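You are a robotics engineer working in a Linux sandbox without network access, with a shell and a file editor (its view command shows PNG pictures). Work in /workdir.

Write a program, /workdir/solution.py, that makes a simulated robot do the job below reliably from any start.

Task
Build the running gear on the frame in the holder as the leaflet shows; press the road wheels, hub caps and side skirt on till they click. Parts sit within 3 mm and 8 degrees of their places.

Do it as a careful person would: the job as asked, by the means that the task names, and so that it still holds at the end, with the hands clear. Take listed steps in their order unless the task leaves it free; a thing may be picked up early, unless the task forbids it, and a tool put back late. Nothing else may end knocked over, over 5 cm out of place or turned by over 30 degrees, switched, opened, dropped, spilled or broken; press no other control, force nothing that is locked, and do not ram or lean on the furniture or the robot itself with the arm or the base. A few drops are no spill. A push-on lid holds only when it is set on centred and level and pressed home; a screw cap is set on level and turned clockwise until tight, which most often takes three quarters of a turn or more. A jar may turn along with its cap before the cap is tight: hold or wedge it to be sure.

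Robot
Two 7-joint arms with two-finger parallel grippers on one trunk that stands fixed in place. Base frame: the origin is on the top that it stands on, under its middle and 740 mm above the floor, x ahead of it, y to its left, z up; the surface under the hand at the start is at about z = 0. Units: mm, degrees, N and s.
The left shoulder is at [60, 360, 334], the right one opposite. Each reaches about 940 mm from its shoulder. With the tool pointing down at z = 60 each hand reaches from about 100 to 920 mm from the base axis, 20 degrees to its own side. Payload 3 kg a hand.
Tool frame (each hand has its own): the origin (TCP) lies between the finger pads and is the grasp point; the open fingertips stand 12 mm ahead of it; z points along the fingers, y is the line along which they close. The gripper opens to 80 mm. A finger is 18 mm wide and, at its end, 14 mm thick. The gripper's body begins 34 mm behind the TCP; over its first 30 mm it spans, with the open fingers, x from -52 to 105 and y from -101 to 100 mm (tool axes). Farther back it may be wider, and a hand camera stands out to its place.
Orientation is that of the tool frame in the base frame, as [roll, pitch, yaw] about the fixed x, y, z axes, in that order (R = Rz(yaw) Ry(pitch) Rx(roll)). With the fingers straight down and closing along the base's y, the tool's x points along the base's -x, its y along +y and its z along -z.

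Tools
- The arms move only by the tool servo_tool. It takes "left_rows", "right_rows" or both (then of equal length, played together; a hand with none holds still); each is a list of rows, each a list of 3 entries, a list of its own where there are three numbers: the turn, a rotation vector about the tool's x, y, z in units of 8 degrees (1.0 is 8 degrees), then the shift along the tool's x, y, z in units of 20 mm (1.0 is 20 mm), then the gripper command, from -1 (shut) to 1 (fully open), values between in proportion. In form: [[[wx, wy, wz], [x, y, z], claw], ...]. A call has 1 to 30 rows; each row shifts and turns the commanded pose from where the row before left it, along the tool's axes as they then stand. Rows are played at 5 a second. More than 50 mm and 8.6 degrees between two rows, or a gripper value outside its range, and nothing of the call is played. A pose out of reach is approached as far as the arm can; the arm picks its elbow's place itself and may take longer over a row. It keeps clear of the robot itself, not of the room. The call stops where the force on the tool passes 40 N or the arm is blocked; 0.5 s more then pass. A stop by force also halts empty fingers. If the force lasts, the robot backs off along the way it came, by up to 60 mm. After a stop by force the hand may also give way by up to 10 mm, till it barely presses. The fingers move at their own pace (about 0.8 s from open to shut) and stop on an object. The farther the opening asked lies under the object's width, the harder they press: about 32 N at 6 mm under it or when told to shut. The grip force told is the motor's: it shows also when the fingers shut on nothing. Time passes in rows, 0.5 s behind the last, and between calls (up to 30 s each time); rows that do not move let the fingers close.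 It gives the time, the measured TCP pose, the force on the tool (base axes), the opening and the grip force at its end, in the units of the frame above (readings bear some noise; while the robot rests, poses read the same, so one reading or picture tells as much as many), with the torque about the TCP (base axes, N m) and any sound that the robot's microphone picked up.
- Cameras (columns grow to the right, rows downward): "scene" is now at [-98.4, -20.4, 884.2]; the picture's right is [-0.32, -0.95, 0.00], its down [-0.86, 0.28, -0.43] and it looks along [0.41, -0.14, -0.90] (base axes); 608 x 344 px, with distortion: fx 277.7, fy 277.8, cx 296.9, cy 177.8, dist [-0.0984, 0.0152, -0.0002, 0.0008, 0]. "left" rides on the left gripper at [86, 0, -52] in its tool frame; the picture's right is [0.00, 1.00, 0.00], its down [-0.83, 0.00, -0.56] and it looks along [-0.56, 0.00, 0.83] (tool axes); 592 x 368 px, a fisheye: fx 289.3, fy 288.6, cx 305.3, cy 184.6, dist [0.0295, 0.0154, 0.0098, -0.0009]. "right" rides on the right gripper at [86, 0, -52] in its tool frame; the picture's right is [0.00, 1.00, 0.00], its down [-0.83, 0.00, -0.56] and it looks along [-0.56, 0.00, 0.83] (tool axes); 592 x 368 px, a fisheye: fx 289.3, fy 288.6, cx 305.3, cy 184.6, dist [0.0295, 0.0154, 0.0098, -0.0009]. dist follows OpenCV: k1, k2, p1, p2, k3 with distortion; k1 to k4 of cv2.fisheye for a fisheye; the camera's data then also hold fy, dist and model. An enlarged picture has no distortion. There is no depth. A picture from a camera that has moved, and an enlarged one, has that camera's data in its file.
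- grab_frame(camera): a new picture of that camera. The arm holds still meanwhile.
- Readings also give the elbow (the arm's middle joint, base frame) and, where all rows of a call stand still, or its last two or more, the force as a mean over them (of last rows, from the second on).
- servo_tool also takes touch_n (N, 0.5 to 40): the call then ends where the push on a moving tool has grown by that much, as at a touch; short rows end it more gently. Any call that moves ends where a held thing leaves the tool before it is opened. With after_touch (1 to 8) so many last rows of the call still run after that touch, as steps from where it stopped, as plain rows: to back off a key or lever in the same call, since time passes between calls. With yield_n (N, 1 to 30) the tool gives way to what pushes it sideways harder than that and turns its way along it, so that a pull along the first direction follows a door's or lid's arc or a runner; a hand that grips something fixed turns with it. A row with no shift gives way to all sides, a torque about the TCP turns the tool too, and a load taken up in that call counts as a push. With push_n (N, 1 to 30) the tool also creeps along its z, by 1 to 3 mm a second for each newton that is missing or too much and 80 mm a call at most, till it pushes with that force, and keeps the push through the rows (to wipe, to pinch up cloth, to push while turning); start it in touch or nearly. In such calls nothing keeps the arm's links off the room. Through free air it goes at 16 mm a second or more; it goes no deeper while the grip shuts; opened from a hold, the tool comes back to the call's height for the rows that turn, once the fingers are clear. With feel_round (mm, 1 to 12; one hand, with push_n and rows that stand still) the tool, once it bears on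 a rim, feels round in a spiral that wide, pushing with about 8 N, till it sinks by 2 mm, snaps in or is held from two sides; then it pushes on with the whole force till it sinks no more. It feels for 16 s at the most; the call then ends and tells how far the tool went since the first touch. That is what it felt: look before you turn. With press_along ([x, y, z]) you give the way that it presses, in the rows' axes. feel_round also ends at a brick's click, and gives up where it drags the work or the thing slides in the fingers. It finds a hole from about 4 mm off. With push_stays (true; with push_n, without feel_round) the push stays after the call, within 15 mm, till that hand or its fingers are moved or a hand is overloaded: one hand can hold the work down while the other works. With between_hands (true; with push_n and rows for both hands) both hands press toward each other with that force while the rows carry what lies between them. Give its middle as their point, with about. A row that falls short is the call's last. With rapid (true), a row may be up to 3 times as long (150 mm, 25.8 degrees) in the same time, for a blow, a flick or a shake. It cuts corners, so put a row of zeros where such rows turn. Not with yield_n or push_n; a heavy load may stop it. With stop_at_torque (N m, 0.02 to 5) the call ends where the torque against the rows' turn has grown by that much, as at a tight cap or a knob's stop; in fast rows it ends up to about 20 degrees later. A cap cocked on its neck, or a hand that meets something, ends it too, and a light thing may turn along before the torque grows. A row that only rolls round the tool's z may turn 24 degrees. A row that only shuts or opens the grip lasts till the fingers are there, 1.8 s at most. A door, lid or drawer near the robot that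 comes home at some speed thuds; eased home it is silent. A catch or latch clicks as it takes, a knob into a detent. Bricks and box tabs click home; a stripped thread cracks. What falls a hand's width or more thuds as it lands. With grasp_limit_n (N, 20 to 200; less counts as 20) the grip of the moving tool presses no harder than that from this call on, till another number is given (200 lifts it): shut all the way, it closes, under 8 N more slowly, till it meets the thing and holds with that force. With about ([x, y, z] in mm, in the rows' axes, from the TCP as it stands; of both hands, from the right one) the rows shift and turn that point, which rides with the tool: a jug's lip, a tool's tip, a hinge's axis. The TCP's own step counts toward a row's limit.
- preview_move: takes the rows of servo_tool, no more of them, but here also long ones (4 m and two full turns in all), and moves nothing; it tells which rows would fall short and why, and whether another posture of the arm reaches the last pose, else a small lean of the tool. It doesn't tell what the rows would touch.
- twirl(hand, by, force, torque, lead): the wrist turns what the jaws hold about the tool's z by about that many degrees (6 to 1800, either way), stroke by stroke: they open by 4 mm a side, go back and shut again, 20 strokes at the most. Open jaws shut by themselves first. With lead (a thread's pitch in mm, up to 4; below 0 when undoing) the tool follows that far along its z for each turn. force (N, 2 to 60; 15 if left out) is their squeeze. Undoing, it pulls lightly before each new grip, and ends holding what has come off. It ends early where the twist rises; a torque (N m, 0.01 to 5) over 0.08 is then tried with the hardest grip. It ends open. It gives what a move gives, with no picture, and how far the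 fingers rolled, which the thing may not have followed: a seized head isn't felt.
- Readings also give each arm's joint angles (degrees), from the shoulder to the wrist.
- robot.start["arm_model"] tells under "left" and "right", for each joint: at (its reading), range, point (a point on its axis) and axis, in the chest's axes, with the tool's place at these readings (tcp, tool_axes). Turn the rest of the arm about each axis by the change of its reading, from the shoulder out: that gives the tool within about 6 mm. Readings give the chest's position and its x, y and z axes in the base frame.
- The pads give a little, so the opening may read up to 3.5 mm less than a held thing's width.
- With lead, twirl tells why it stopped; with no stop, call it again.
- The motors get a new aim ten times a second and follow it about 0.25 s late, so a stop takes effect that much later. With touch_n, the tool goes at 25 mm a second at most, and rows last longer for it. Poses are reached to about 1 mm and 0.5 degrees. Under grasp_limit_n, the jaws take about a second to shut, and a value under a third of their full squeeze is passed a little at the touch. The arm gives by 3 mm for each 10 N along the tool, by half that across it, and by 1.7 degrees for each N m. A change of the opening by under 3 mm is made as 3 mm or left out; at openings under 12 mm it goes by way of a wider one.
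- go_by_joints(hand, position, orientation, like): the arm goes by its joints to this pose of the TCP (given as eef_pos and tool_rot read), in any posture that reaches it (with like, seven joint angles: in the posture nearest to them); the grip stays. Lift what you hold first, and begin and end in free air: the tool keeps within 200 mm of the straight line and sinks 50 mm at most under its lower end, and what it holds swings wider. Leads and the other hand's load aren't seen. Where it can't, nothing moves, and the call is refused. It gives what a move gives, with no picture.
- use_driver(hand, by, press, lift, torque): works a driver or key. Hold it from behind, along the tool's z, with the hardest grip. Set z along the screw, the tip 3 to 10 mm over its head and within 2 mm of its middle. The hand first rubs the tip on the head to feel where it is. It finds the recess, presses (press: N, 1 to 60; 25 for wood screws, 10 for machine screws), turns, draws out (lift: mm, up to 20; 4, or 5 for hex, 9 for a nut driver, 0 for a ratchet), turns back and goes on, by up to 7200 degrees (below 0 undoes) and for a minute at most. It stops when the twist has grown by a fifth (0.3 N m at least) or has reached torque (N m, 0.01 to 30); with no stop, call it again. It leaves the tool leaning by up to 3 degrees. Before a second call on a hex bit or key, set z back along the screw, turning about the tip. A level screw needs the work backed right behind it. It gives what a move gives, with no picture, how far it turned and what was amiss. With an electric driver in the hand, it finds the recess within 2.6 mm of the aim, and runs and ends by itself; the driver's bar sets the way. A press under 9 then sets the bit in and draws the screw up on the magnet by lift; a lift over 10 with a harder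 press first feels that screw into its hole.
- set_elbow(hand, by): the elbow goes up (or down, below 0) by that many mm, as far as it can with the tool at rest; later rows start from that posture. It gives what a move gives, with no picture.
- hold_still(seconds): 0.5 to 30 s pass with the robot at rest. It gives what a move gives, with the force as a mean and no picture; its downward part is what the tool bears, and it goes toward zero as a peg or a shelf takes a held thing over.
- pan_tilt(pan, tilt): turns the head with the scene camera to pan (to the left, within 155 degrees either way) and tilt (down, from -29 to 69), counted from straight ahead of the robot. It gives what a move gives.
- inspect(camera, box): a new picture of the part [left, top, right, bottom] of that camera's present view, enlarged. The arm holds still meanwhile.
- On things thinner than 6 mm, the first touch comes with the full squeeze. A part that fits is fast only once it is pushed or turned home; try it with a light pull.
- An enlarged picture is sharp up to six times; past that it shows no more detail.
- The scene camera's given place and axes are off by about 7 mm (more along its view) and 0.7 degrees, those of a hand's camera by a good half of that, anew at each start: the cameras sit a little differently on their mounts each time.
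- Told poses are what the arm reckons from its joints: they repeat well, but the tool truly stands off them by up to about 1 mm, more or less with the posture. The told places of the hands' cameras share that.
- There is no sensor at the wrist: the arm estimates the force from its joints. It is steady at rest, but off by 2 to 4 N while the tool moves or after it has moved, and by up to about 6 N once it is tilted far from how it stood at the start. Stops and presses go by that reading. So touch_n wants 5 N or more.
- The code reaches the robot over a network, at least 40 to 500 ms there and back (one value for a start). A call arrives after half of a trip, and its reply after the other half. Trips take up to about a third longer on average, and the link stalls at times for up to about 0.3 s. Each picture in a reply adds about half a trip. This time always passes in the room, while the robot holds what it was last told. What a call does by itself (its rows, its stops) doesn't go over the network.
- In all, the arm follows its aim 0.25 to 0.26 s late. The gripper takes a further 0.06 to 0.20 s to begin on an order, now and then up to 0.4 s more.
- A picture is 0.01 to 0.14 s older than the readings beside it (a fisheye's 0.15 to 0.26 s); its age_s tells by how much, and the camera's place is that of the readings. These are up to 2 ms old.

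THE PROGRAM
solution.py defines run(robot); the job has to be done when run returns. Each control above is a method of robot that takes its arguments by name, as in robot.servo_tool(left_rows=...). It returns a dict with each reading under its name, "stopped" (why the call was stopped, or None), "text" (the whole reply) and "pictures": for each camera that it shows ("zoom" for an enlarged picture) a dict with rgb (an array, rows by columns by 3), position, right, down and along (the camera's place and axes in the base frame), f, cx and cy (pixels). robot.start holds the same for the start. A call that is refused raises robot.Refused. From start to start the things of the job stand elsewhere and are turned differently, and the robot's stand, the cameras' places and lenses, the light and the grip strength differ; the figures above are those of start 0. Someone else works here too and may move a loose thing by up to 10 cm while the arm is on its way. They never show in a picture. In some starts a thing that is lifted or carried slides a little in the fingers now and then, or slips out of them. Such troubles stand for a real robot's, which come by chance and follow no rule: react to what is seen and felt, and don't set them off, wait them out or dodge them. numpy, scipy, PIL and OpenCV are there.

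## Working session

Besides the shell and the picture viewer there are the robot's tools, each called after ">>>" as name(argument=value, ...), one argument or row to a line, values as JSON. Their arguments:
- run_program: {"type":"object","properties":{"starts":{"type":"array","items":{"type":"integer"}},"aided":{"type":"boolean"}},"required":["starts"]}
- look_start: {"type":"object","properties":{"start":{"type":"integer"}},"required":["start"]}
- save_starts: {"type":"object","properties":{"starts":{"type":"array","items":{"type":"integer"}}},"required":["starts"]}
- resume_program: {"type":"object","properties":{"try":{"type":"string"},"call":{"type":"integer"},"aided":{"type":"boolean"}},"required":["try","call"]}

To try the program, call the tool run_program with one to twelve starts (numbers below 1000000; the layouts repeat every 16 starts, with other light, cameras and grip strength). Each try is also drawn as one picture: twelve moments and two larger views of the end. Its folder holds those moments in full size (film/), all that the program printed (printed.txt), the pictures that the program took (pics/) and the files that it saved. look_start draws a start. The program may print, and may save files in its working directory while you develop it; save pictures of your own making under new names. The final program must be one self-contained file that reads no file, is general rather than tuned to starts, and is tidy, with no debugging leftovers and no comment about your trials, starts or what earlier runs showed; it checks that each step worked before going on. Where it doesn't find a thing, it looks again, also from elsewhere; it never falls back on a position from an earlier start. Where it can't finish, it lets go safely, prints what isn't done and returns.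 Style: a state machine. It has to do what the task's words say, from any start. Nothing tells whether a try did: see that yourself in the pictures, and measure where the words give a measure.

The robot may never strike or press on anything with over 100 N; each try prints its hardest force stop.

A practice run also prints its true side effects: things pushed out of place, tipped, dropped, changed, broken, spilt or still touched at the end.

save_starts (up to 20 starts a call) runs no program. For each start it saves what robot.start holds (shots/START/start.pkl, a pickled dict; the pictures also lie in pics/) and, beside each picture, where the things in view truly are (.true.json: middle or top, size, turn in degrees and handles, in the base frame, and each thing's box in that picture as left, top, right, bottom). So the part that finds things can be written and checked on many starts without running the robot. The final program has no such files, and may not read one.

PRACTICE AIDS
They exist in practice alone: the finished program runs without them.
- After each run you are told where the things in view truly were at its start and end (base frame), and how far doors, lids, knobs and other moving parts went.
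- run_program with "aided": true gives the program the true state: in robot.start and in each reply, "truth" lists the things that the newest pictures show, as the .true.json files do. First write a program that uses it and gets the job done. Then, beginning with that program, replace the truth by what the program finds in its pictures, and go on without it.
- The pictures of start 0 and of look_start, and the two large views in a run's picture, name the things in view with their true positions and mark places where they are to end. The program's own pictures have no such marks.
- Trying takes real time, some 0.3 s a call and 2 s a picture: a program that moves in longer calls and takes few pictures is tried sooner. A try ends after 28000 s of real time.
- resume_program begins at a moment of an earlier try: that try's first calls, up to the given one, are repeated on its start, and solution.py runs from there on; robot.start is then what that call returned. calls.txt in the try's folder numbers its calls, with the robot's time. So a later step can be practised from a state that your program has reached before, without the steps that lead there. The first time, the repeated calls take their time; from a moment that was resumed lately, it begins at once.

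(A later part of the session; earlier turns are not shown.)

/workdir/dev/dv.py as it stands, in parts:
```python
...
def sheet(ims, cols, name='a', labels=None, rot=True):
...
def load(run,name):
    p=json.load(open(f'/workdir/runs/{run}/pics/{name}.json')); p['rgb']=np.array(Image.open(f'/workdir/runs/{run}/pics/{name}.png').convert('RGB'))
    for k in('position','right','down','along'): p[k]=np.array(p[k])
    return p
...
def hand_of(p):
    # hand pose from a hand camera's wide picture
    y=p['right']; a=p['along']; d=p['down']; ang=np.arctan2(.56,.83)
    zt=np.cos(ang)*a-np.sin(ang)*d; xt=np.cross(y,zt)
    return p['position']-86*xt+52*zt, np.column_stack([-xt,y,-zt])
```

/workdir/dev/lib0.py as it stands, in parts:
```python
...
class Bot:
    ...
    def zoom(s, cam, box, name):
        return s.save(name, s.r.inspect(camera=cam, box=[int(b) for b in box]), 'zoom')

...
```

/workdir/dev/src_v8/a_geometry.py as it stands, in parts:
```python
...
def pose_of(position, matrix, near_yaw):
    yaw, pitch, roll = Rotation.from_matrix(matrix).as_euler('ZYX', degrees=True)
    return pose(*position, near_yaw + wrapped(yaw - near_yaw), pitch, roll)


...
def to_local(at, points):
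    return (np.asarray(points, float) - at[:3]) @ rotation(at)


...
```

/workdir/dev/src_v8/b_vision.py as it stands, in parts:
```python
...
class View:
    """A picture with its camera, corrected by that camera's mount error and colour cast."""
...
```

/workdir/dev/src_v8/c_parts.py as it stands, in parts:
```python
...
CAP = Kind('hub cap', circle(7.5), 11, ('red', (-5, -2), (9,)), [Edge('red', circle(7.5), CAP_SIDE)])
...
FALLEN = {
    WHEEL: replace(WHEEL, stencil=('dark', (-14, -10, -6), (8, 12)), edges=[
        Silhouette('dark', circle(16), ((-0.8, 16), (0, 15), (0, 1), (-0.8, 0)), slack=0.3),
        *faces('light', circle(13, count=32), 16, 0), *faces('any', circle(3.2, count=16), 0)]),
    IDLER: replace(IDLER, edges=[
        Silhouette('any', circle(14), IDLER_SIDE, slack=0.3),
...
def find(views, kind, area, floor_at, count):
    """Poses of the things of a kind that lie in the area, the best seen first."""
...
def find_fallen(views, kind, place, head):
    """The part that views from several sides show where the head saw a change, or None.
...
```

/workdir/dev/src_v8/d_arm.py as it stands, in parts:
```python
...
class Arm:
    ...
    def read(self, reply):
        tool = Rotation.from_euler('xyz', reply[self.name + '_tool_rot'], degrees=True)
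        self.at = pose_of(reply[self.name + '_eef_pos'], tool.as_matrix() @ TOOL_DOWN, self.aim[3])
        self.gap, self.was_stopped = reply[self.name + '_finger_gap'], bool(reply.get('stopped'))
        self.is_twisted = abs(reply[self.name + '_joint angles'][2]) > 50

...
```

View /workdir/pics/a.png

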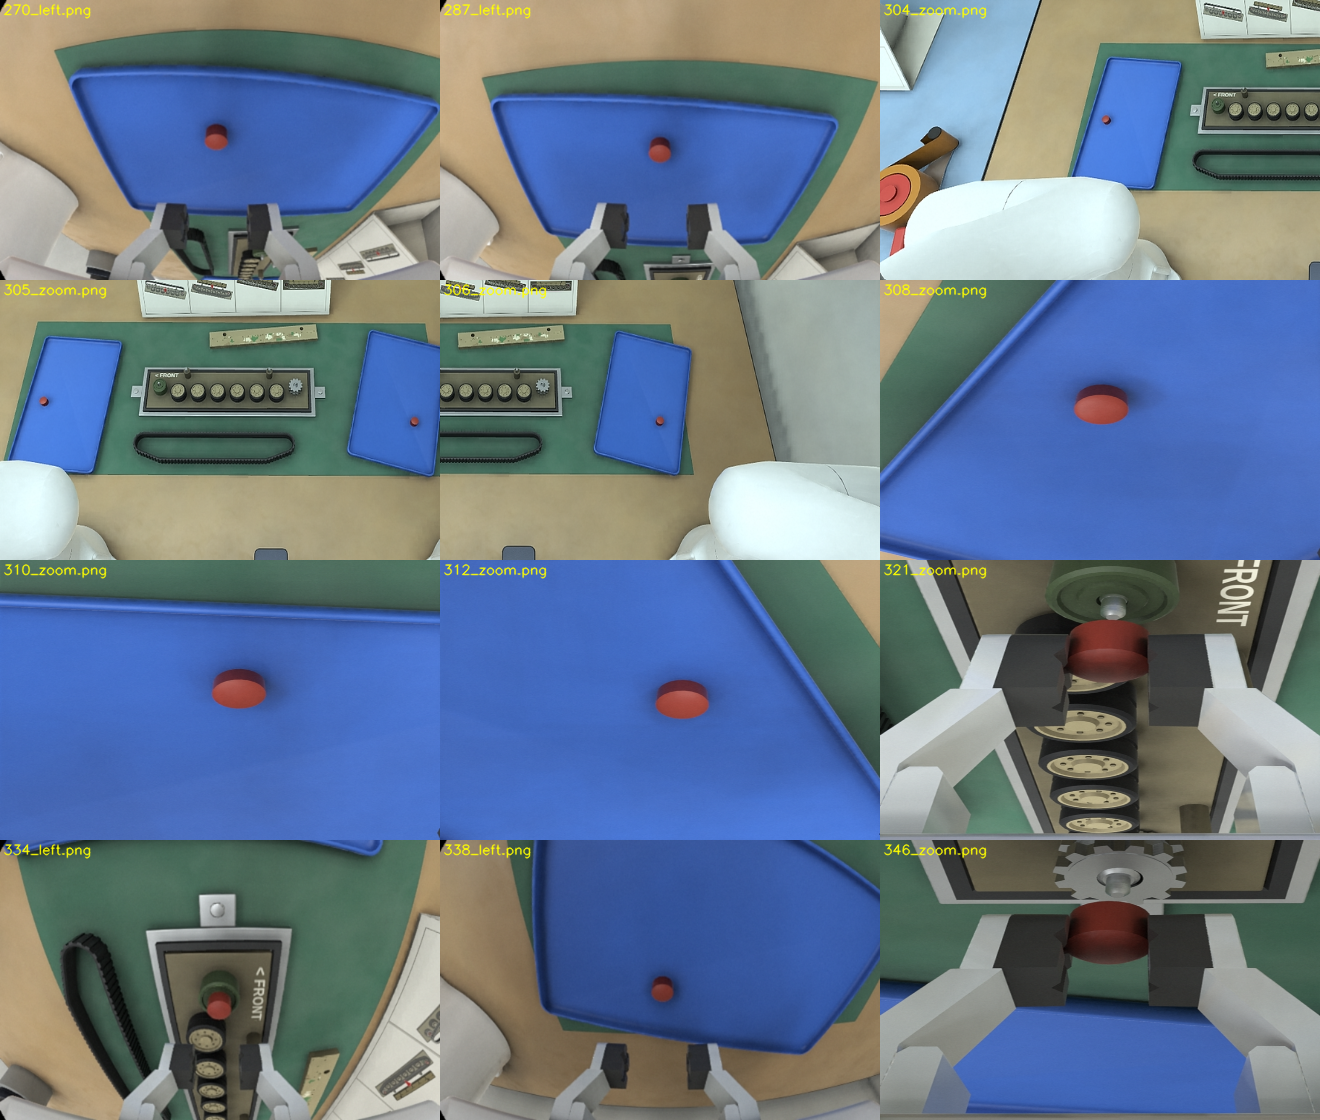

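```bash
cd /workdir && python3 - <<'E'
exec(open('/workdir/dev/dv.py').read())
r='056_start11212'
for n in ('270_left','287_left','304_zoom','308_zoom','338_left'):
    p=load(r,n); v=View(p)
    f=find([v],CAP,(150,560,-400,600),lambda at:6,3)
    print(n,[q[:3] for q in f])
    if 'left' in n:
        t,R=hand_of(p); print('   hand',pose_of(t,R,0))
E
```

```text
270_left []
   hand [322.95 459.97  75.79 -89.98 -11.99   0.02]
287_left []
   hand [356.45 465.9   74.96 -89.8   -0.11   0.38]
304_zoom [array([358.19, 465.88,   5.99])]
308_zoom []
338_left []
   hand [ 316.45 -288.17   75.74  -90.09   -0.3    -0.02]
```

```bash
cd /workdir && cat > /tmp/t49.py <<'E'
exec(open('/workdir/dev/dv.py').read())
from multiprocessing import Pool
class H: pass
def one(it):
    f,i=it
    e=pickle.load(open(f,'rb'))[i]
    kind={k.name:k for k in FALLEN}[e['kind']]
    vs=[View(p,e['mount'],e['cast']) for p in e['views']]
    h=H(); h.origin=e.get('head',np.array([-98.,-20,884]))
    sup=[]
    global adjust
    a0=adjust
    def a(*x,**k):
        r=a0(*x,**k); sup.append(r); return r
    adjust=a
    p=find_fallen(vs,kind,e['place'],h)
    adjust=a0
    return dict(run=f.split('/')[3],i=i,kind=e['kind'],fits=sup,truth=e['truth'],place=e['place'],frame=e.get('frame'))
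if __name__=='__main__':
    its=[]
    for f in sorted(glob.glob('/workdir/runs/*/exams.pkl')):
        for i,e in enumerate(pickle.load(open(f,'rb'))):
            if e['kind'] in('sprocket','idler','road wheel','hub cap') and e['truth'] and e.get('frame') is not None and (np.abs(to_local(e['frame'],e['place'][:3])[:2])<(70,200)).all(): its.append((f,i))
    print(len(its),flush=True)
    R=Pool(2).map(one,its,1); pickle.dump(R,open('/tmp/fits.pkl','wb')); print('done')
E
nohup nice python3 /tmp/t49.py > /tmp/t49.out 2>&1 &
```

```text
(no output)
```

>>> run_program(
  starts=[12801,12803,12805,12809,12800,12802,12807,12810,12812,12813,12814,12815],
)

```text
start 12801: the program ran to its end; ended at 644 s after 361 calls; force stops 0; side effects: none; picture: runs/057_start12801/film.png
truly, at the start (base frame, mm): smooth idler middle [423.0, 333.0, 14.0], turned -86.0 degrees; toothed sprocket middle [464.0, -362.0, 14.0], turned -85.0 degrees; moulded track middle [184.0, 42.0, 9.0], turned 93.0 degrees; big road wheel middle [308.0, 254.0, 14.0], turned -86.0 degrees; big road wheel middle [388.0, 259.0, 14.0], turned -86.0 degrees; big road wheel middle [467.0, 264.0, 14.0], turned -86.0 degrees; big road wheel middle [338.0, -301.0, 14.0], turned -85.0 degrees; big road wheel middle [417.0, -294.0, 14.0], turned -85.0 degrees; big road wheel middle [497.0, -287.0, 14.0], turned -85.0 degrees; hub cap middle [343.0, 328.0, 11.0], turned -86.0 degrees; hub cap middle [384.0, -369.0, 11.0], turned -85.0 degrees; side skirt middle [501.0, 15.0, 6.0], turned 98.0 degrees; leaflet middle [650.0, 10.0, 133.0], turned -91.0 degrees; track side frame middle [380.0, -10.0, 25.0], turned -90.0 degrees; blue kitting tray middle [385.0, 295.0, 7.0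], turned -86.0 degrees; blue kitting tray middle [421.0, -330.0, 7.0], turned -85.0 degrees
truly, at the end (base frame, mm): smooth idler middle [381.0, 129.0, 23.0], turned -75.0 degrees; toothed sprocket middle [380.0, -149.0, 23.0], turned -54.0 degrees; moulded track middle [373.0, -11.0, 23.0], turned -90.0 degrees; big road wheel middle [369.0, -70.0, 23.0], turned -72.0 degrees; big road wheel middle [369.0, 10.0, 23.0], turned -88.0 degrees; big road wheel middle [369.0, 50.0, 23.0], turned -86.0 degrees; big road wheel middle [369.0, -110.0, 23.0], turned -101.0 degrees; big road wheel middle [369.0, 90.0, 23.0], turned -69.0 degrees; big road wheel middle [369.0, -30.0, 23.0], turned -85.0 degrees; hub cap middle [381.0, 129.0, 37.0], turned -60.0 degrees; hub cap middle [381.0, -149.0, 37.0], turned -85.0 degrees; side skirt middle [400.0, -10.0, 38.0], turned -90.0 degrees; blue kitting tray middle [421.0, -330.0, 7.0], turned -85.0 degrees
The running gear is complete.

start 12803: the program ran to its end; ended at 590 s after 341 calls; force stops 0; side effects: none; picture: runs/057_start12803/film.png
truly, at the start (base frame, mm): smooth idler middle [466.0, 369.0, 14.0], turned -82.0 degrees; toothed sprocket middle [420.0, -396.0, 14.0], turned -86.0 degrees; moulded track middle [130.0, -7.0, 9.0], turned -81.0 degrees; big road wheel middle [357.0, 282.0, 14.0], turned -82.0 degrees; big road wheel middle [436.0, 293.0, 14.0], turned -82.0 degrees; big road wheel middle [515.0, 303.0, 14.0], turned -82.0 degrees; big road wheel middle [295.0, -332.0, 14.0], turned -86.0 degrees; big road wheel middle [375.0, -327.0, 14.0], turned -86.0 degrees; big road wheel middle [455.0, -322.0, 14.0], turned -86.0 degrees; hub cap middle [387.0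, 359.0, 11.0], turned -82.0 degrees; hub cap middle [340.0, -401.0, 11.0], turned -86.0 degrees; side skirt middle [284.0, 13.0, 6.0], turned -84.0 degrees; leaflet middle [644.0, -17.0, 133.0], turned -89.0 degrees; track side frame middle [380.0, -10.0, 25.0], turned -90.0 degrees; blue kitting tray middle [431.0, 328.0, 7.0], turned -82.0 degrees; red tape gun middle [158.0, 704.0, 29.0], turned 10.0 degrees
truly, at the end (base frame, mm): smooth idler middle [381.0, 129.0, 23.0], turned -82.0 degrees; toothed sprocket middle [381.0, -149.0, 23.0], turned -77.0 degrees; moulded track middle [374.0, -10.0, 23.0], turned -90.0 degrees; big road wheel middle [369.0, 10.0, 23.0], turned -82.0 degrees; big road wheel middle [369.0, 50.0, 23.0], turned -87.0 degrees; big road wheel middle [369.0, 90.0, 23.0], turned -65.0 degrees; big road wheel middle [369.0, -110.0, 23.0], turned -72.0 degrees; big road wheel middle [369.0, -30.0, 23.0], turned -86.0 degrees; big road wheel middle [369.0, -70.0, 23.0], turned -86.0 degrees; hub cap middle [381.0, 129.0, 37.0], turned -79.0 degrees; hub cap middle [381.0, -149.0, 37.0], turned -103.0 degrees; side skirt middle [400.0, -10.0, 38.0], turned -90.0 degrees; blue kitting tray middle [378.0, -363.0, 7.0], turned -86.0 degrees
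The running gear is complete.

start 12805: the program ran to its end; ended at 722 s after 376 calls; force stops 0; side effects: none; picture: runs/057_start12805/film.png
truly, at the start (base frame, mm): smooth idler middle [444.0, 389.0, 14.0], turned -92.0 degrees; toothed sprocket middle [364.0, -421.0, 14.0], turned -120.0 degrees; moulded track middle [231.0, -29.0, 11.0], turned -76.0 degrees; big road wheel middle [322.0, 321.0, 14.0], turned -92.0 degrees; big road wheel middle [402.0, 318.0, 14.0], turned -92.0 degrees; big road wheel middle [482.0, 315.0, 14.0], turned -92.0 degrees; big road wheel middle [296.0, -298.0, 14.0], turned -120.0 degrees; big road wheel middle [365.0, -338.0, 14.0], turned -120.0 degrees; big road wheel middle [435.0, -379.0, 14.0], turned -120.0 degrees; hub cap middle [364.0, 392.0, 11.0], turned -92.0 degrees; hub cap middle [295.0, -381.0, 11.0], turned -120.0 degrees; side skirt middle [464.0, -3.0, 6.0], turned -84.0 degrees; leaflet middle [644.0, -6.0, 133.0], turned -91.0 degrees; blue kitting tray middle [403.0, 354.0, 7.0], turned -92.0 degrees; track side frame middle [380.0, -10.0, 25.0], turned -90.0 degrees
truly, at the end (base frame, mm): smooth idler middle [381.0, 128.0, 23.0], turned -113.0 degrees; toothed sprocket middle [381.0, -149.0, 23.0], turned -109.0 degrees; moulded track middle [374.0, -10.0, 23.0], turned -90.0 degrees; big road wheel middle [369.0, -30.0, 23.0], turned -62.0 degrees; big road wheel middle [369.0, 50.0, 23.0], turned -92.0 degrees; big road wheel middle [369.0, 90.0, 23.0], turned -77.0 degrees; big road wheel middle [369.0, -70.0, 23.0], turned -120.0 degrees; big road wheel middle [369.0, 10.0, 23.0], turned -120.0 degrees; big road wheel middle [369.0, -110.0, 23.0], turned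 -133.0 degrees; hub cap middle [381.0, 129.0, 37.0], turned -92.0 degrees; hub cap middle [381.0, -149.0, 37.0], turned -119.0 degrees; side skirt middle [400.0, -10.0, 38.0], turned -90.0 degrees; blue kitting tray middle [403.0, 354.0, 7.0], turned -92.0 degrees; blue kitting tray middle [347.0, -370.0, 7.0], turned -120.0 degrees
The running gear is complete.

start 12809: the program ran to its end; ended at 655 s after 392 calls; force stops 0; side effects: none; picture: runs/057_start12809/film.png
truly, at the start (base frame, mm): smooth idler middle [357.0, 362.0, 14.0], turned -69.0 degrees; toothed sprocket middle [408.0, -406.0, 14.0], turned -92.0 degrees; moulded track middle [230.0, -55.0, 11.0], turned -92.0 degrees; big road wheel middle [271.0, 251.0, 14.0], turned -69.0 degrees; big road wheel middle [346.0, 280.0, 14.0], turned -69.0 degrees; big road wheel middle [420.0, 309.0, 14.0], turned -69.0 degrees; big road wheel middle [291.0, -330.0, 14.0], turned -92.0 degrees; big road wheel middle [371.0, -333.0, 14.0], turned -92.0 degrees; big road wheel middle [451.0, -335.0, 14.0], turned -92.0 degrees; hub cap middle [282.0, 332.0, 11.0], turned -69.0 degrees; hub cap middle [328.0, -403.0, 11.0], turned -92.0 degrees; side skirt middle [495.0, 37.0, 6.0], turned 88.0 degrees; leaflet middle [650.0, -41.0, 133.0], turned -90.0 degrees; blue kitting tray middle [332.0, 313.0, 7.0], turned -69.0 degrees; track side frame middle [380.0, -10.0, 25.0], turned -90.0 degrees; red tape gun middle [158.0, 704.0, 29.0], turned 10.0 degrees
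truly, at the end (base frame, mm): smooth idler middle [381.0, 129.0, 23.0], turned -69.0 degrees; toothed sprocket middle [382.0, -149.0, 23.0], turned -96.0 degrees; moulded track middle [374.0, -10.0, 23.0], turned -90.0 degrees; big road wheel middle [369.0, -70.0, 23.0], turned -69.0 degrees; big road wheel middle [369.0, 90.0, 23.0], turned -57.0 degrees; big road wheel middle [369.0, 50.0, 23.0], turned -69.0 degrees; big road wheel middle [369.0, -110.0, 23.0], turned -108.0 degrees; big road wheel middle [369.0, 10.0, 23.0], turned -92.0 degrees; big road wheel middle [369.0, -30.0, 23.0], turned -92.0 degrees; hub cap middle [381.0, 129.0, 37.0], turned -72.0 degrees; hub cap middle [381.0, -149.0, 37.0], turned -123.0 degrees; side skirt middle [400.0, -10.0, 38.0], turned -90.0 degrees; blue kitting tray middle [370.0, -369.0, 7.0], turned -92.0 degrees
The running gear is complete.

start 12800: the program ran to its end; ended at 603 s after 371 calls; force stops 0; side effects: none; picture: runs/057_start12800/film.png
truly, at the start (base frame, mm): smooth idler middle [336.0, 248.0, 14.0], turned -92.0 degrees; toothed sprocket middle [428.0, -461.0, 14.0], turned -76.0 degrees; moulded track middle [244.0, -63.0, 11.0], turned 88.0 degrees; big road wheel middle [213.0, 180.0, 14.0], turned -92.0 degrees; big road wheel middle [293.0, 177.0, 14.0], turned -92.0 degrees; big road wheel middle [373.0, 175.0, 14.0], turned -92.0 degrees; big road wheel middle [294.0, -419.0, 14.0], turned -76.0 degrees; big road wheel middle [372.0, -400.0, 14.0], turned -76.0 degrees; big road wheel middle [450.0, -381.0, 14.0], turned -76.0 degrees; hub cap middle [350.0, -480.0, 11.0], turned -76.0 degrees; side skirt middle [487.0, -78.0, 6.0], turned -83.0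 degrees; leaflet middle [643.0, -85.0, 133.0], turned -89.0 degrees; track side frame middle [380.0, -110.0, 25.0], turned -90.0 degrees; blue kitting tray middle [294.0, 213.0, 7.0], turned -92.0 degrees; blue kitting tray middle [381.0, -435.0, 7.0], turned -76.0 degrees
truly, at the end (base frame, mm): smooth idler middle [382.0, 29.0, 23.0], turned -90.0 degrees; toothed sprocket middle [382.0, -248.0, 23.0], turned -103.0 degrees; moulded track middle [375.0, -110.0, 23.0], turned -90.0 degrees; big road wheel middle [369.0, -170.0, 23.0], turned -92.0 degrees; big road wheel middle [369.0, -50.0, 23.0], turned -92.0 degrees; big road wheel middle [369.0, -90.0, 23.0], turned -92.0 degrees; big road wheel middle [369.0, -210.0, 23.0], turned -152.0 degrees; big road wheel middle [369.0, -10.0, 23.0], turned -59.0 degrees; big road wheel middle [369.0, -130.0, 23.0], turned -76.0 degrees; hub cap middle [381.0, -249.0, 37.0], turned -92.0 degrees; hub cap middle [381.0, 29.0, 37.0], turned -56.0 degrees; side skirt middle [400.0, -110.0, 38.0], turned -90.0 degrees; blue kitting tray middle [381.0, -435.0, 7.0], turned -76.0 degrees
The running gear is complete.

start 12802: the program ran to its end; ended at 540 s after 324 calls; force stops 0; side effects: none; picture: runs/057_start12802/film.png
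truly, at the start (base frame, mm): smooth idler middle [398.0, 272.0, 14.0], turned -112.0 degrees; toothed sprocket middle [515.0, -436.0, 14.0], turned -87.0 degrees; moulded track middle [132.0, -104.0, 9.0], turned -97.0 degrees; big road wheel middle [259.0, 250.0, 14.0], turned -112.0 degrees; big road wheel middle [334.0, 220.0, 14.0], turned -112.0 degrees; big road wheel middle [408.0, 191.0, 14.0], turned -112.0 degrees; big road wheel middle [391.0, -370.0, 14.0], turned -87.0 degrees; big road wheel middle [471.0, -366.0, 14.0], turned -87.0 degrees; big road wheel middle [551.0, -362.0, 14.0], turned -87.0 degrees; hub cap middle [323.0, 302.0, 11.0], turned -112.0 degrees; hub cap middle [435.0, -440.0, 11.0], turned -87.0 degrees; side skirt middle [465.0, -63.0, 6.0], turned -82.0 degrees; leaflet middle [648.0, -59.0, 133.0], turned -92.0 degrees; track side frame middle [380.0, -60.0, 25.0], turned -90.0 degrees; blue kitting tray middle [347.0, 254.0, 7.0], turned -112.0 degrees
truly, at the end (base frame, mm): smooth idler middle [381.0, 79.0, 23.0], turned -112.0 degrees; toothed sprocket middle [381.0, -199.0, 23.0], turned -78.0 degrees; moulded track middle [373.0, -61.0, 23.0], turned -90.0 degrees; big road wheel middle [369.0, -160.0, 23.0], turned -127.0 degrees; big road wheel middle [369.0, -40.0, 23.0], turned -108.0 degrees; big road wheel middle [369.0, 0.0, 23.0], turned -111.0 degrees; big road wheel middle [369.0, 40.0, 23.0], turned -71.0 degrees; big road wheel middle [369.0, -80.0, 23.0], turned -87.0 degrees; big road wheel middle [369.0, -120.0, 23.0], turned -87.0 degrees; hub cap middle [381.0, -199.0, 37.0], turned -101.0 degrees; hub cap middle [381.0, 79.0, 37.0], turned -86.0 degrees; side skirt middle [400.0, -60.0, 38.0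], turned -90.0 degrees
The running gear is complete.

start 12807: the program ran to its end; ended at 513 s after 339 calls; force stops 0; side effects: none; picture: runs/057_start12807/film.png
truly, at the start (base frame, mm): smooth idler middle [537.0, 396.0, 14.0], turned -99.0 degrees; toothed sprocket middle [336.0, -332.0, 14.0], turned -98.0 degrees; moulded track middle [238.0, -9.0, 11.0], turned 104.0 degrees; big road wheel middle [408.0, 344.0, 14.0], turned -99.0 degrees; big road wheel middle [487.0, 331.0, 14.0], turned -99.0 degrees; big road wheel middle [566.0, 319.0, 14.0], turned -99.0 degrees; big road wheel middle [226.0, -245.0, 14.0], turned -98.0 degrees; big road wheel middle [305.0, -255.0, 14.0], turned -98.0 degrees; big road wheel middle [385.0, -266.0, 14.0], turned -98.0 degrees; hub cap middle [458.0, 409.0, 11.0], turned -99.0 degrees; side skirt middle [484.0, 39.0, 6.0], turned -83.0 degrees; leaflet middle [639.0, -16.0, 133.0], turned -90.0 degrees; blue kitting tray middle [492.0, 367.0, 7.0], turned -99.0 degrees; track side frame middle [380.0, 40.0, 25.0], turned -90.0 degrees
truly, at the end (base frame, mm): smooth idler middle [381.0, 178.0, 23.0], turned -98.0 degrees; toothed sprocket middle [381.0, -99.0, 23.0], turned -96.0 degrees; moulded track middle [374.0, 39.0, 23.0], turned -90.0 degrees; big road wheel middle [369.0, 60.0, 23.0], turned -99.0 degrees; big road wheel middle [369.0, 100.0, 23.0], turned -99.0 degrees; big road wheel middle [369.0, 140.0, 23.0], turned -83.0 degrees; big road wheel middle [369.0, -60.0, 23.0], turned -99.0 degrees; big road wheel middle [369.0, -20.0, 23.0], turned -98.0 degrees; big road wheel middle [369.0, 20.0, 23.0], turned -98.0 degrees; hub cap middle [381.0, 179.0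, 37.0], turned -103.0 degrees; hub cap middle [381.0, -99.0, 37.0], turned -71.0 degrees; side skirt middle [400.0, 40.0, 38.0], turned -90.0 degrees
The running gear is complete.

start 12810: the program ran to its end; ended at 645 s after 379 calls; force stops 0; side effects: none; picture: runs/057_start12810/film.png
truly, at the start (base frame, mm): smooth idler middle [437.0, 356.0, 14.0], turned -100.0 degrees; toothed sprocket middle [315.0, -369.0, 14.0], turned -93.0 degrees; moulded track middle [120.0, 72.0, 9.0], turned 85.0 degrees; big road wheel middle [306.0, 307.0, 14.0], turned -100.0 degrees; big road wheel middle [385.0, 292.0, 14.0], turned -100.0 degrees; big road wheel middle [463.0, 277.0, 14.0], turned -100.0 degrees; big road wheel middle [199.0, -290.0, 14.0], turned -93.0 degrees; big road wheel middle [279.0, -295.0, 14.0], turned -93.0 degrees; big road wheel middle [359.0, -300.0, 14.0], turned -93.0 degrees; hub cap middle [359.0, 370.0, 11.0], turned -100.0 degrees; side skirt middle [427.0, -96.0, 6.0], turned 104.0 degrees; leaflet middle [597.0, -30.0, 133.0], turned -92.0 degrees; blue kitting tray middle [391.0, 327.0, 7.0], turned -100.0 degrees; track side frame middle [330.0, -10.0, 25.0], turned -90.0 degrees
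truly, at the end (base frame, mm): smooth idler middle [332.0, 129.0, 23.0], turned -101.0 degrees; toothed sprocket middle [332.0, -149.0, 23.0], turned -102.0 degrees; moulded track middle [325.0, -10.0, 23.0], turned -90.0 degrees; big road wheel middle [319.0, -70.0, 23.0], turned -103.0 degrees; big road wheel middle [320.0, 50.0, 23.0], turned -104.0 degrees; big road wheel middle [320.0, 90.0, 23.0], turned -87.0 degrees; big road wheel middle [319.0, -110.0, 23.0], turned -80.0 degrees; big road wheel middle [319.0, -30.0, 23.0], turned -114.0 degrees; big road wheel middle [320.0, 10.0, 23.0], turned -94.0 degrees; hub cap middle [332.0, 129.0, 37.0], turned -104.0 degrees; hub cap middle [331.0, -149.0, 37.0], turned -36.0 degrees; side skirt middle [350.0, -10.0, 38.0], turned -90.0 degrees; blue kitting tray middle [391.0, 327.0, 7.0], turned -100.0 degrees
The running gear is complete.

start 12812: the program ran to its end; ended at 653 s after 373 calls; force stops 0; side effects: none; picture: runs/057_start12812/film.png
truly, at the start (base frame, mm): smooth idler middle [401.0, 451.0, 14.0], turned -94.0 degrees; toothed sprocket middle [395.0, -309.0, 14.0], turned -105.0 degrees; moulded track middle [266.0, 112.0, 11.0], turned -90.0 degrees; big road wheel middle [276.0, 388.0, 14.0], turned -94.0 degrees; big road wheel middle [356.0, 382.0, 14.0], turned -94.0 degrees; big road wheel middle [435.0, 377.0, 14.0], turned -94.0 degrees; big road wheel middle [297.0, -209.0, 14.0], turned -105.0 degrees; big road wheel middle [375.0, -229.0, 14.0], turned -105.0 degrees; big road wheel middle [452.0, -249.0, 14.0], turned -105.0 degrees; hub cap middle [321.0, 457.0, 11.0], turned -94.0 degrees; hub cap middle [318.0, -288.0, 11.0], turned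 -105.0 degrees; side skirt middle [502.0, 18.0, 6.0], turned -85.0 degrees; leaflet middle [649.0, 82.0, 133.0], turned -89.0 degrees; track side frame middle [380.0, 90.0, 25.0], turned -90.0 degrees; blue kitting tray middle [358.0, 418.0, 7.0], turned -94.0 degrees; red tape gun middle [158.0, 804.0, 29.0], turned 10.0 degrees
truly, at the end (base frame, mm): smooth idler middle [381.0, 229.0, 23.0], turned -94.0 degrees; toothed sprocket middle [381.0, -48.0, 23.0], turned -96.0 degrees; moulded track middle [374.0, 91.0, 23.0], turned -90.0 degrees; big road wheel middle [369.0, 30.0, 23.0], turned -94.0 degrees; big road wheel middle [369.0, 110.0, 23.0], turned -94.0 degrees; big road wheel middle [369.0, -10.0, 23.0], turned -142.0 degrees; big road wheel middle [369.0, 70.0, 23.0], turned -75.0 degrees; big road wheel middle [369.0, 150.0, 23.0], turned -105.0 degrees; big road wheel middle [369.0, 190.0, 23.0], turned -89.0 degrees; hub cap middle [381.0, 229.0, 37.0], turned -98.0 degrees; hub cap middle [381.0, -49.0, 37.0], turned -105.0 degrees; side skirt middle [400.0, 90.0, 38.0], turned -90.0 degrees; blue kitting tray middle [358.0, 418.0, 7.0], turned -94.0 degrees
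The running gear is complete.

start 12813: the program ran to its end; ended at 596 s after 354 calls; force stops 0; side effects: none; picture: runs/057_start12813/film.png
truly, at the start (base frame, mm): smooth idler middle [538.0, 411.0, 14.0], turned -97.0 degrees; toothed sprocket middle [335.0, -321.0, 14.0], turned -91.0 degrees; moulded track middle [202.0, -10.0, 10.0], turned 112.0 degrees; big road wheel middle [411.0, 353.0, 14.0], turned -97.0 degrees; big road wheel middle [490.0, 344.0, 14.0], turned -97.0 degrees; big road wheel middle [570.0, 335.0, 14.0], turned -97.0 degrees; big road wheel middle [216.0, -247.0, 14.0], turned -91.0 degrees; big road wheel middle [296.0, -248.0, 14.0], turned -91.0 degrees; big road wheel middle [376.0, -249.0, 14.0], turned -91.0 degrees; hub cap middle [459.0, 420.0, 11.0], turned -97.0 degrees; hub cap middle [255.0, -319.0, 11.0], turned -91.0 degrees; side skirt middle [487.0, 88.0, 6.0], turned 96.0 degrees; leaflet middle [648.0, 40.0, 133.0], turned -90.0 degrees; blue kitting tray middle [494.0, 380.0, 7.0], turned -97.0 degrees; track side frame middle [380.0, 40.0, 25.0], turned -90.0 degrees; red tape gun middle [158.0, 754.0, 29.0], turned 10.0 degrees
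truly, at the end (base frame, mm): smooth idler middle [381.0, 178.0, 23.0], turned -96.0 degrees; toothed sprocket middle [381.0, -100.0, 23.0], turned -96.0 degrees; moulded track middle [375.0, 38.0, 23.0], turned -90.0 degrees; big road wheel middle [369.0, 100.0, 23.0], turned -97.0 degrees; big road wheel middle [369.0, 140.0, 23.0], turned -82.0 degrees; big road wheel middle [369.0, 20.0, 23.0], turned -97.0 degrees; big road wheel middle [369.0, -60.0, 23.0], turned -91.0 degrees; big road wheel middle [369.0, -20.0, 23.0], turned -91.0 degrees; big road wheel middle [369.0, 60.0, 23.0], turned -91.0 degrees; hub cap middle [381.0, 179.0, 37.0], turned -102.0 degrees; hub cap middle [381.0, -99.0, 37.0], turned -61.0 degrees; side skirt middle [400.0, 40.0, 38.0], turned -90.0 degrees
The running gear is complete.

start 12814: the program ran to its end; ended at 673 s after 349 calls; force stops 0; side effects: none; picture: runs/057_start12814/film.png
truly, at the start (base frame, mm): smooth idler middle [372.0, 355.0, 14.0], turned -97.0 degrees; toothed sprocket middle [325.0, -342.0, 14.0], turned -83.0 degrees; moulded track middle [202.0, 44.0, 10.0], turned -63.0 degrees; big road wheel middle [245.0, 298.0, 14.0], turned -97.0 degrees; big road wheel middle [324.0, 288.0, 14.0], turned -97.0 degrees; big road wheel middle [404.0, 279.0, 14.0], turned -97.0 degrees; big road wheel middle [198.0, -285.0, 14.0], turned -83.0 degrees; big road wheel middle [277.0, -275.0, 14.0], turned -83.0 degrees; big road wheel middle [356.0, -266.0, 14.0], turned -83.0 degrees; hub cap middle [293.0, 365.0, 11.0], turned -97.0 degrees; side skirt middle [481.0, 11.0, 6.0], turned -98.0 degrees; leaflet middle [647.0, 53.0, 133.0], turned -91.0 degrees; track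 side frame middle [380.0, -10.0, 25.0], turned -90.0 degrees; blue kitting tray middle [328.0, 324.0, 7.0], turned -97.0 degrees
truly, at the end (base frame, mm): smooth idler middle [381.0, 128.0, 23.0], turned -101.0 degrees; toothed sprocket middle [382.0, -150.0, 23.0], turned -78.0 degrees; moulded track middle [375.0, -12.0, 23.0], turned -90.0 degrees; big road wheel middle [369.0, -71.0, 23.0], turned -128.0 degrees; big road wheel middle [370.0, 89.0, 23.0], turned -82.0 degrees; big road wheel middle [369.0, 49.0, 23.0], turned -97.0 degrees; big road wheel middle [369.0, -111.0, 23.0], turned -68.0 degrees; big road wheel middle [369.0, -31.0, 23.0], turned -83.0 degrees; big road wheel middle [369.0, 9.0, 23.0], turned -82.0 degrees; hub cap middle [382.0, 128.0, 37.0], turned -101.0 degrees; hub cap middle [381.0, -150.0, 37.0], turned -19.0 degrees; side skirt middle [400.0, -11.0, 38.0], turned -90.0 degrees
The running gear is complete.

start 12815: the program ran to its end; ended at 668 s after 385 calls; force stops 0; side effects: none; picture: runs/057_start12815/film.png
truly, at the start (base frame, mm): smooth idler middle [388.0, 439.0, 14.0], turned -88.0 degrees; toothed sprocket middle [313.0, -337.0, 14.0], turned -92.0 degrees; moulded track middle [211.0, 15.0, 10.0], turned -63.0 degrees; big road wheel middle [271.0, 362.0, 14.0], turned -88.0 degrees; big road wheel middle [351.0, 365.0, 14.0], turned -88.0 degrees; big road wheel middle [431.0, 369.0, 14.0], turned -88.0 degrees; big road wheel middle [195.0, -261.0, 14.0], turned -92.0 degrees; big road wheel middle [275.0, -264.0, 14.0], turned -92.0 degrees; big road wheel middle [355.0, -266.0, 14.0], turned -92.0 degrees; hub cap middle [308.0, 436.0, 11.0], turned -88.0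 degrees; hub cap middle [233.0, -334.0, 11.0], turned -92.0 degrees; side skirt middle [503.0, 12.0, 6.0], turned -93.0 degrees; leaflet middle [645.0, 37.0, 133.0], turned -91.0 degrees; track side frame middle [380.0, 40.0, 25.0], turned -90.0 degrees; blue kitting tray middle [349.0, 401.0, 7.0], turned -88.0 degrees
truly, at the end (base frame, mm): smooth idler middle [381.0, 179.0, 23.0], turned -88.0 degrees; toothed sprocket middle [381.0, -100.0, 23.0], turned -96.0 degrees; moulded track middle [374.0, 39.0, 23.0], turned -90.0 degrees; big road wheel middle [369.0, -20.0, 23.0], turned -87.0 degrees; big road wheel middle [369.0, 140.0, 23.0], turned -72.0 degrees; big road wheel middle [369.0, 100.0, 23.0], turned -87.0 degrees; big road wheel middle [369.0, -60.0, 23.0], turned -91.0 degrees; big road wheel middle [369.0, 20.0, 23.0], turned -92.0 degrees; big road wheel middle [369.0, 60.0, 23.0], turned -92.0 degrees; hub cap middle [381.0, 179.0, 37.0], turned -75.0 degrees; hub cap middle [381.0, -99.0, 37.0], turned -46.0 degrees; side skirt middle [400.0, 40.0, 38.0], turned -90.0 degrees; blue kitting tray middle [349.0, 401.0, 7.0], turned -88.0 degrees
The running gear is complete.
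```

```bash
cd /workdir; cat /tmp/t49.out; cat > /tmp/seq.py <<'E'
import glob,json,os,sys,numpy as np
for r in sorted(glob.glob(f'/workdir/runs/{sys.argv[1]}_*')):
    seq=''
    for f in sorted(glob.glob(r+'/pics/*.json')):
        if 'true' in f: continue
        p=json.load(open(f)); n=os.path.basename(f)[:-5].split('_',1)[1]
        z=p['position'][2]
        seq+= 'H' if z>700 else ('z' if 'zoom' in n else n[0])
    print(r[-5:],seq)
E
python3 /tmp/seq.py 057; python3 - <<'E'
exec(open('/workdir/dev/dv.py').read())
rs=sorted(glob.glob('/workdir/runs/05[67]_*'))
ims=[cv2.resize(np.array(Image.open(sorted(glob.glob(r+'/pics/*zoom.png'))[-1]).convert('RGB')),(400,190),interpolation=cv2.INTER_AREA) for r in rs]
sheet(ims,4,labels=[r[-5:] for r in rs],rot=False)
E
```

```text
51
done
12800 lrHHHlllrrrHHHlzllzlrzrrzrrzrrrzrrzrlzlrzrrrzrllHHHHrrrHH
12801 lrHHHlllrrrHHHllzllzlrzrrzrrzrrzrrzrlzllzlrzrllHHHHrrllHH
12802 lrHHHlllrrrHHHlzllzlrzrrzrrzrrzrrzrlzlrzrrzrllHHHHrrHH
12803 lrHHHlllrrrHHHlzlllzllzlrzrrzrlzlrzrlzllzlrrzrrrHHHHllHH
12805 lrHHHlllrrrHHHrzrlzllzlrrzrlzlHHHllllllrrrrrrHHHzzzzrrzrlzllzllzlllHHHHrrrHH
12807 lrHHHlllrrrHHHlzllzllzlrzrlzllzllzllzllzllzlllHHHHrrrHH
12809 lrHHHlllrrrHHHrzrlzllzlrzrrzrlzlrzrlzlrzrrrzrrrHHHHllrrHH
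12810 lrHHHlllrrrHHHrzrlzllzllzlrzrllzllzllzllzllzlrrHHHHrllHH
12812 lrHHHlllrrrHHHllzlrzrrzrlzlrzrlzlrzrlzlllzllzlrrHHHHrrrHH
12813 lrHHHlllrrrHHHrzrlzllzllzllzllzllzllzllzllzlllHHHHllllHH
12814 lrHHHlllrrrHHHrzrlzlrzrlzlrzrllzllzllzlrzrlzlllHHHHrrHH
12815 lrHHHlllrrrHHHrzrlzllzllzlrzrllzllzllzlllzllzlllHHHHlllHH
```

View /workdir/pics/a.png

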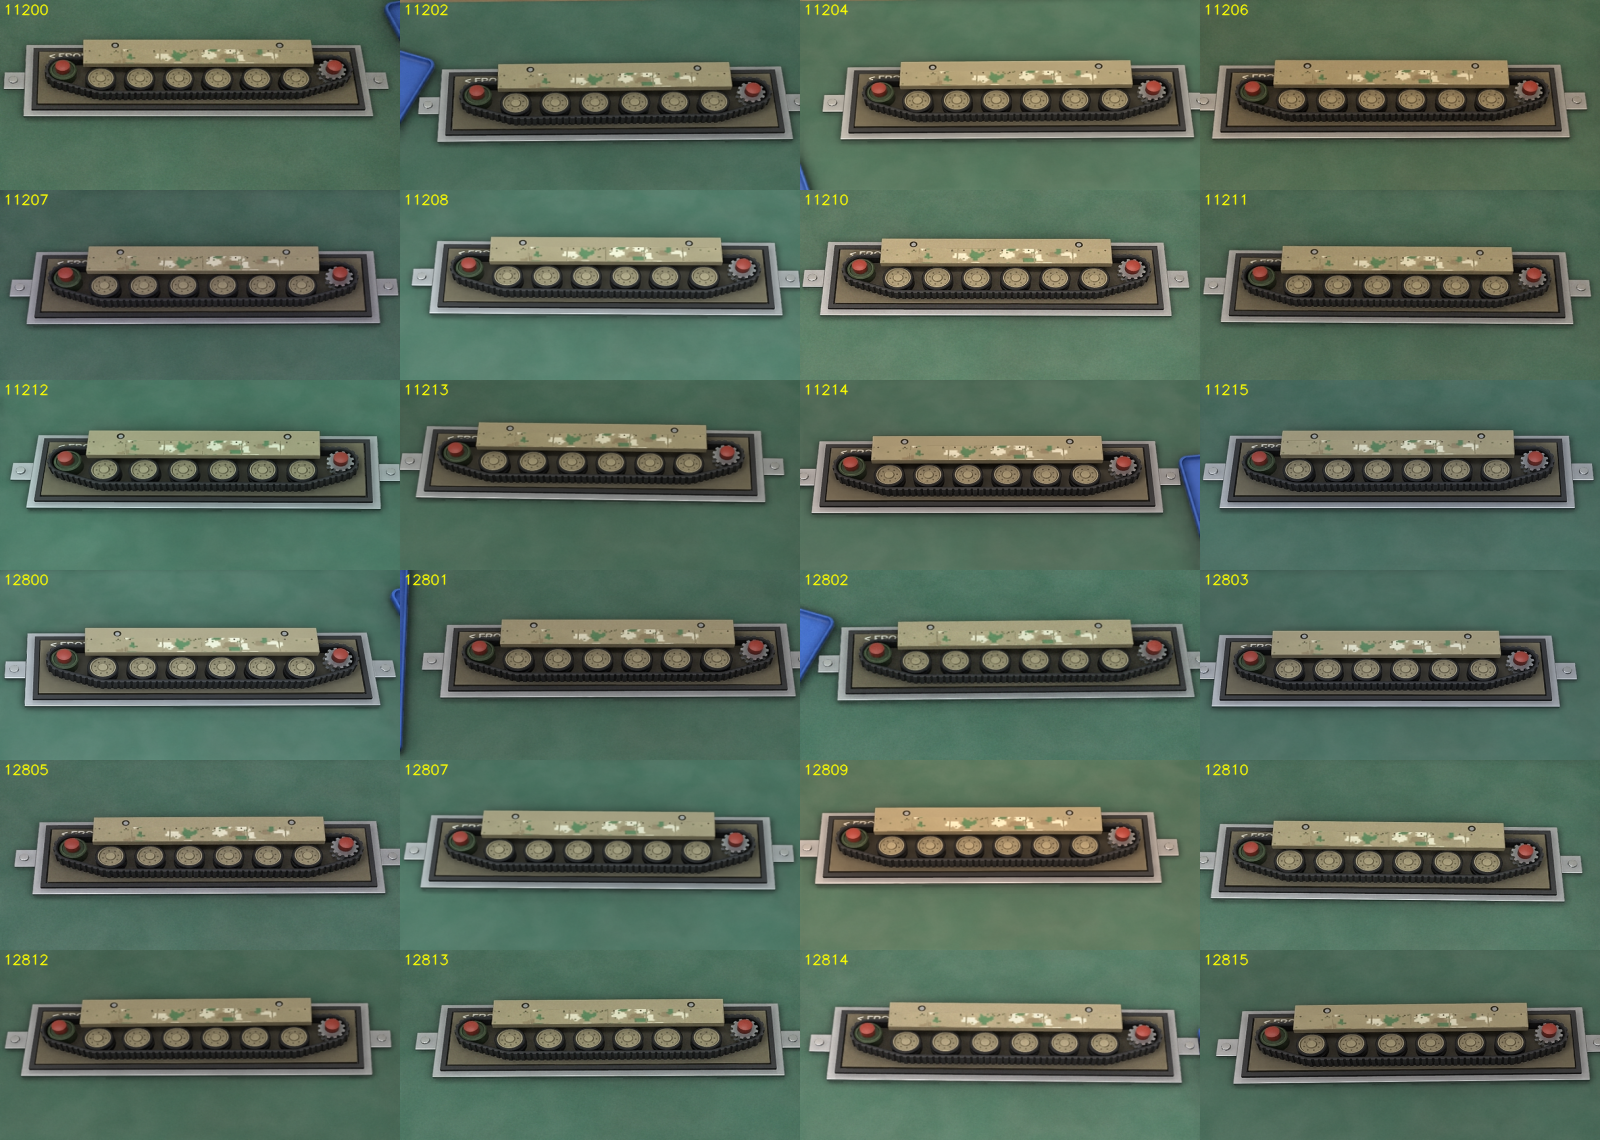

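```bash
cd /workdir && python3 - <<'E'
exec(open('/workdir/dev/dv.py').read())
fs=sorted(glob.glob('/workdir/runs/057_start12805/pics/*.png'))
sel=[fs[i] for i in (12,13,14,23,24,26,31,32,40,41,48,49)]
ims=[cv2.resize(np.array(Image.open(f).convert('RGB')),(500,320),interpolation=cv2.INTER_AREA) for f in sel]
sheet(ims,3,labels=[os.path.basename(f) for f in sel],rot=False)
E
```

```text
(no output)
```

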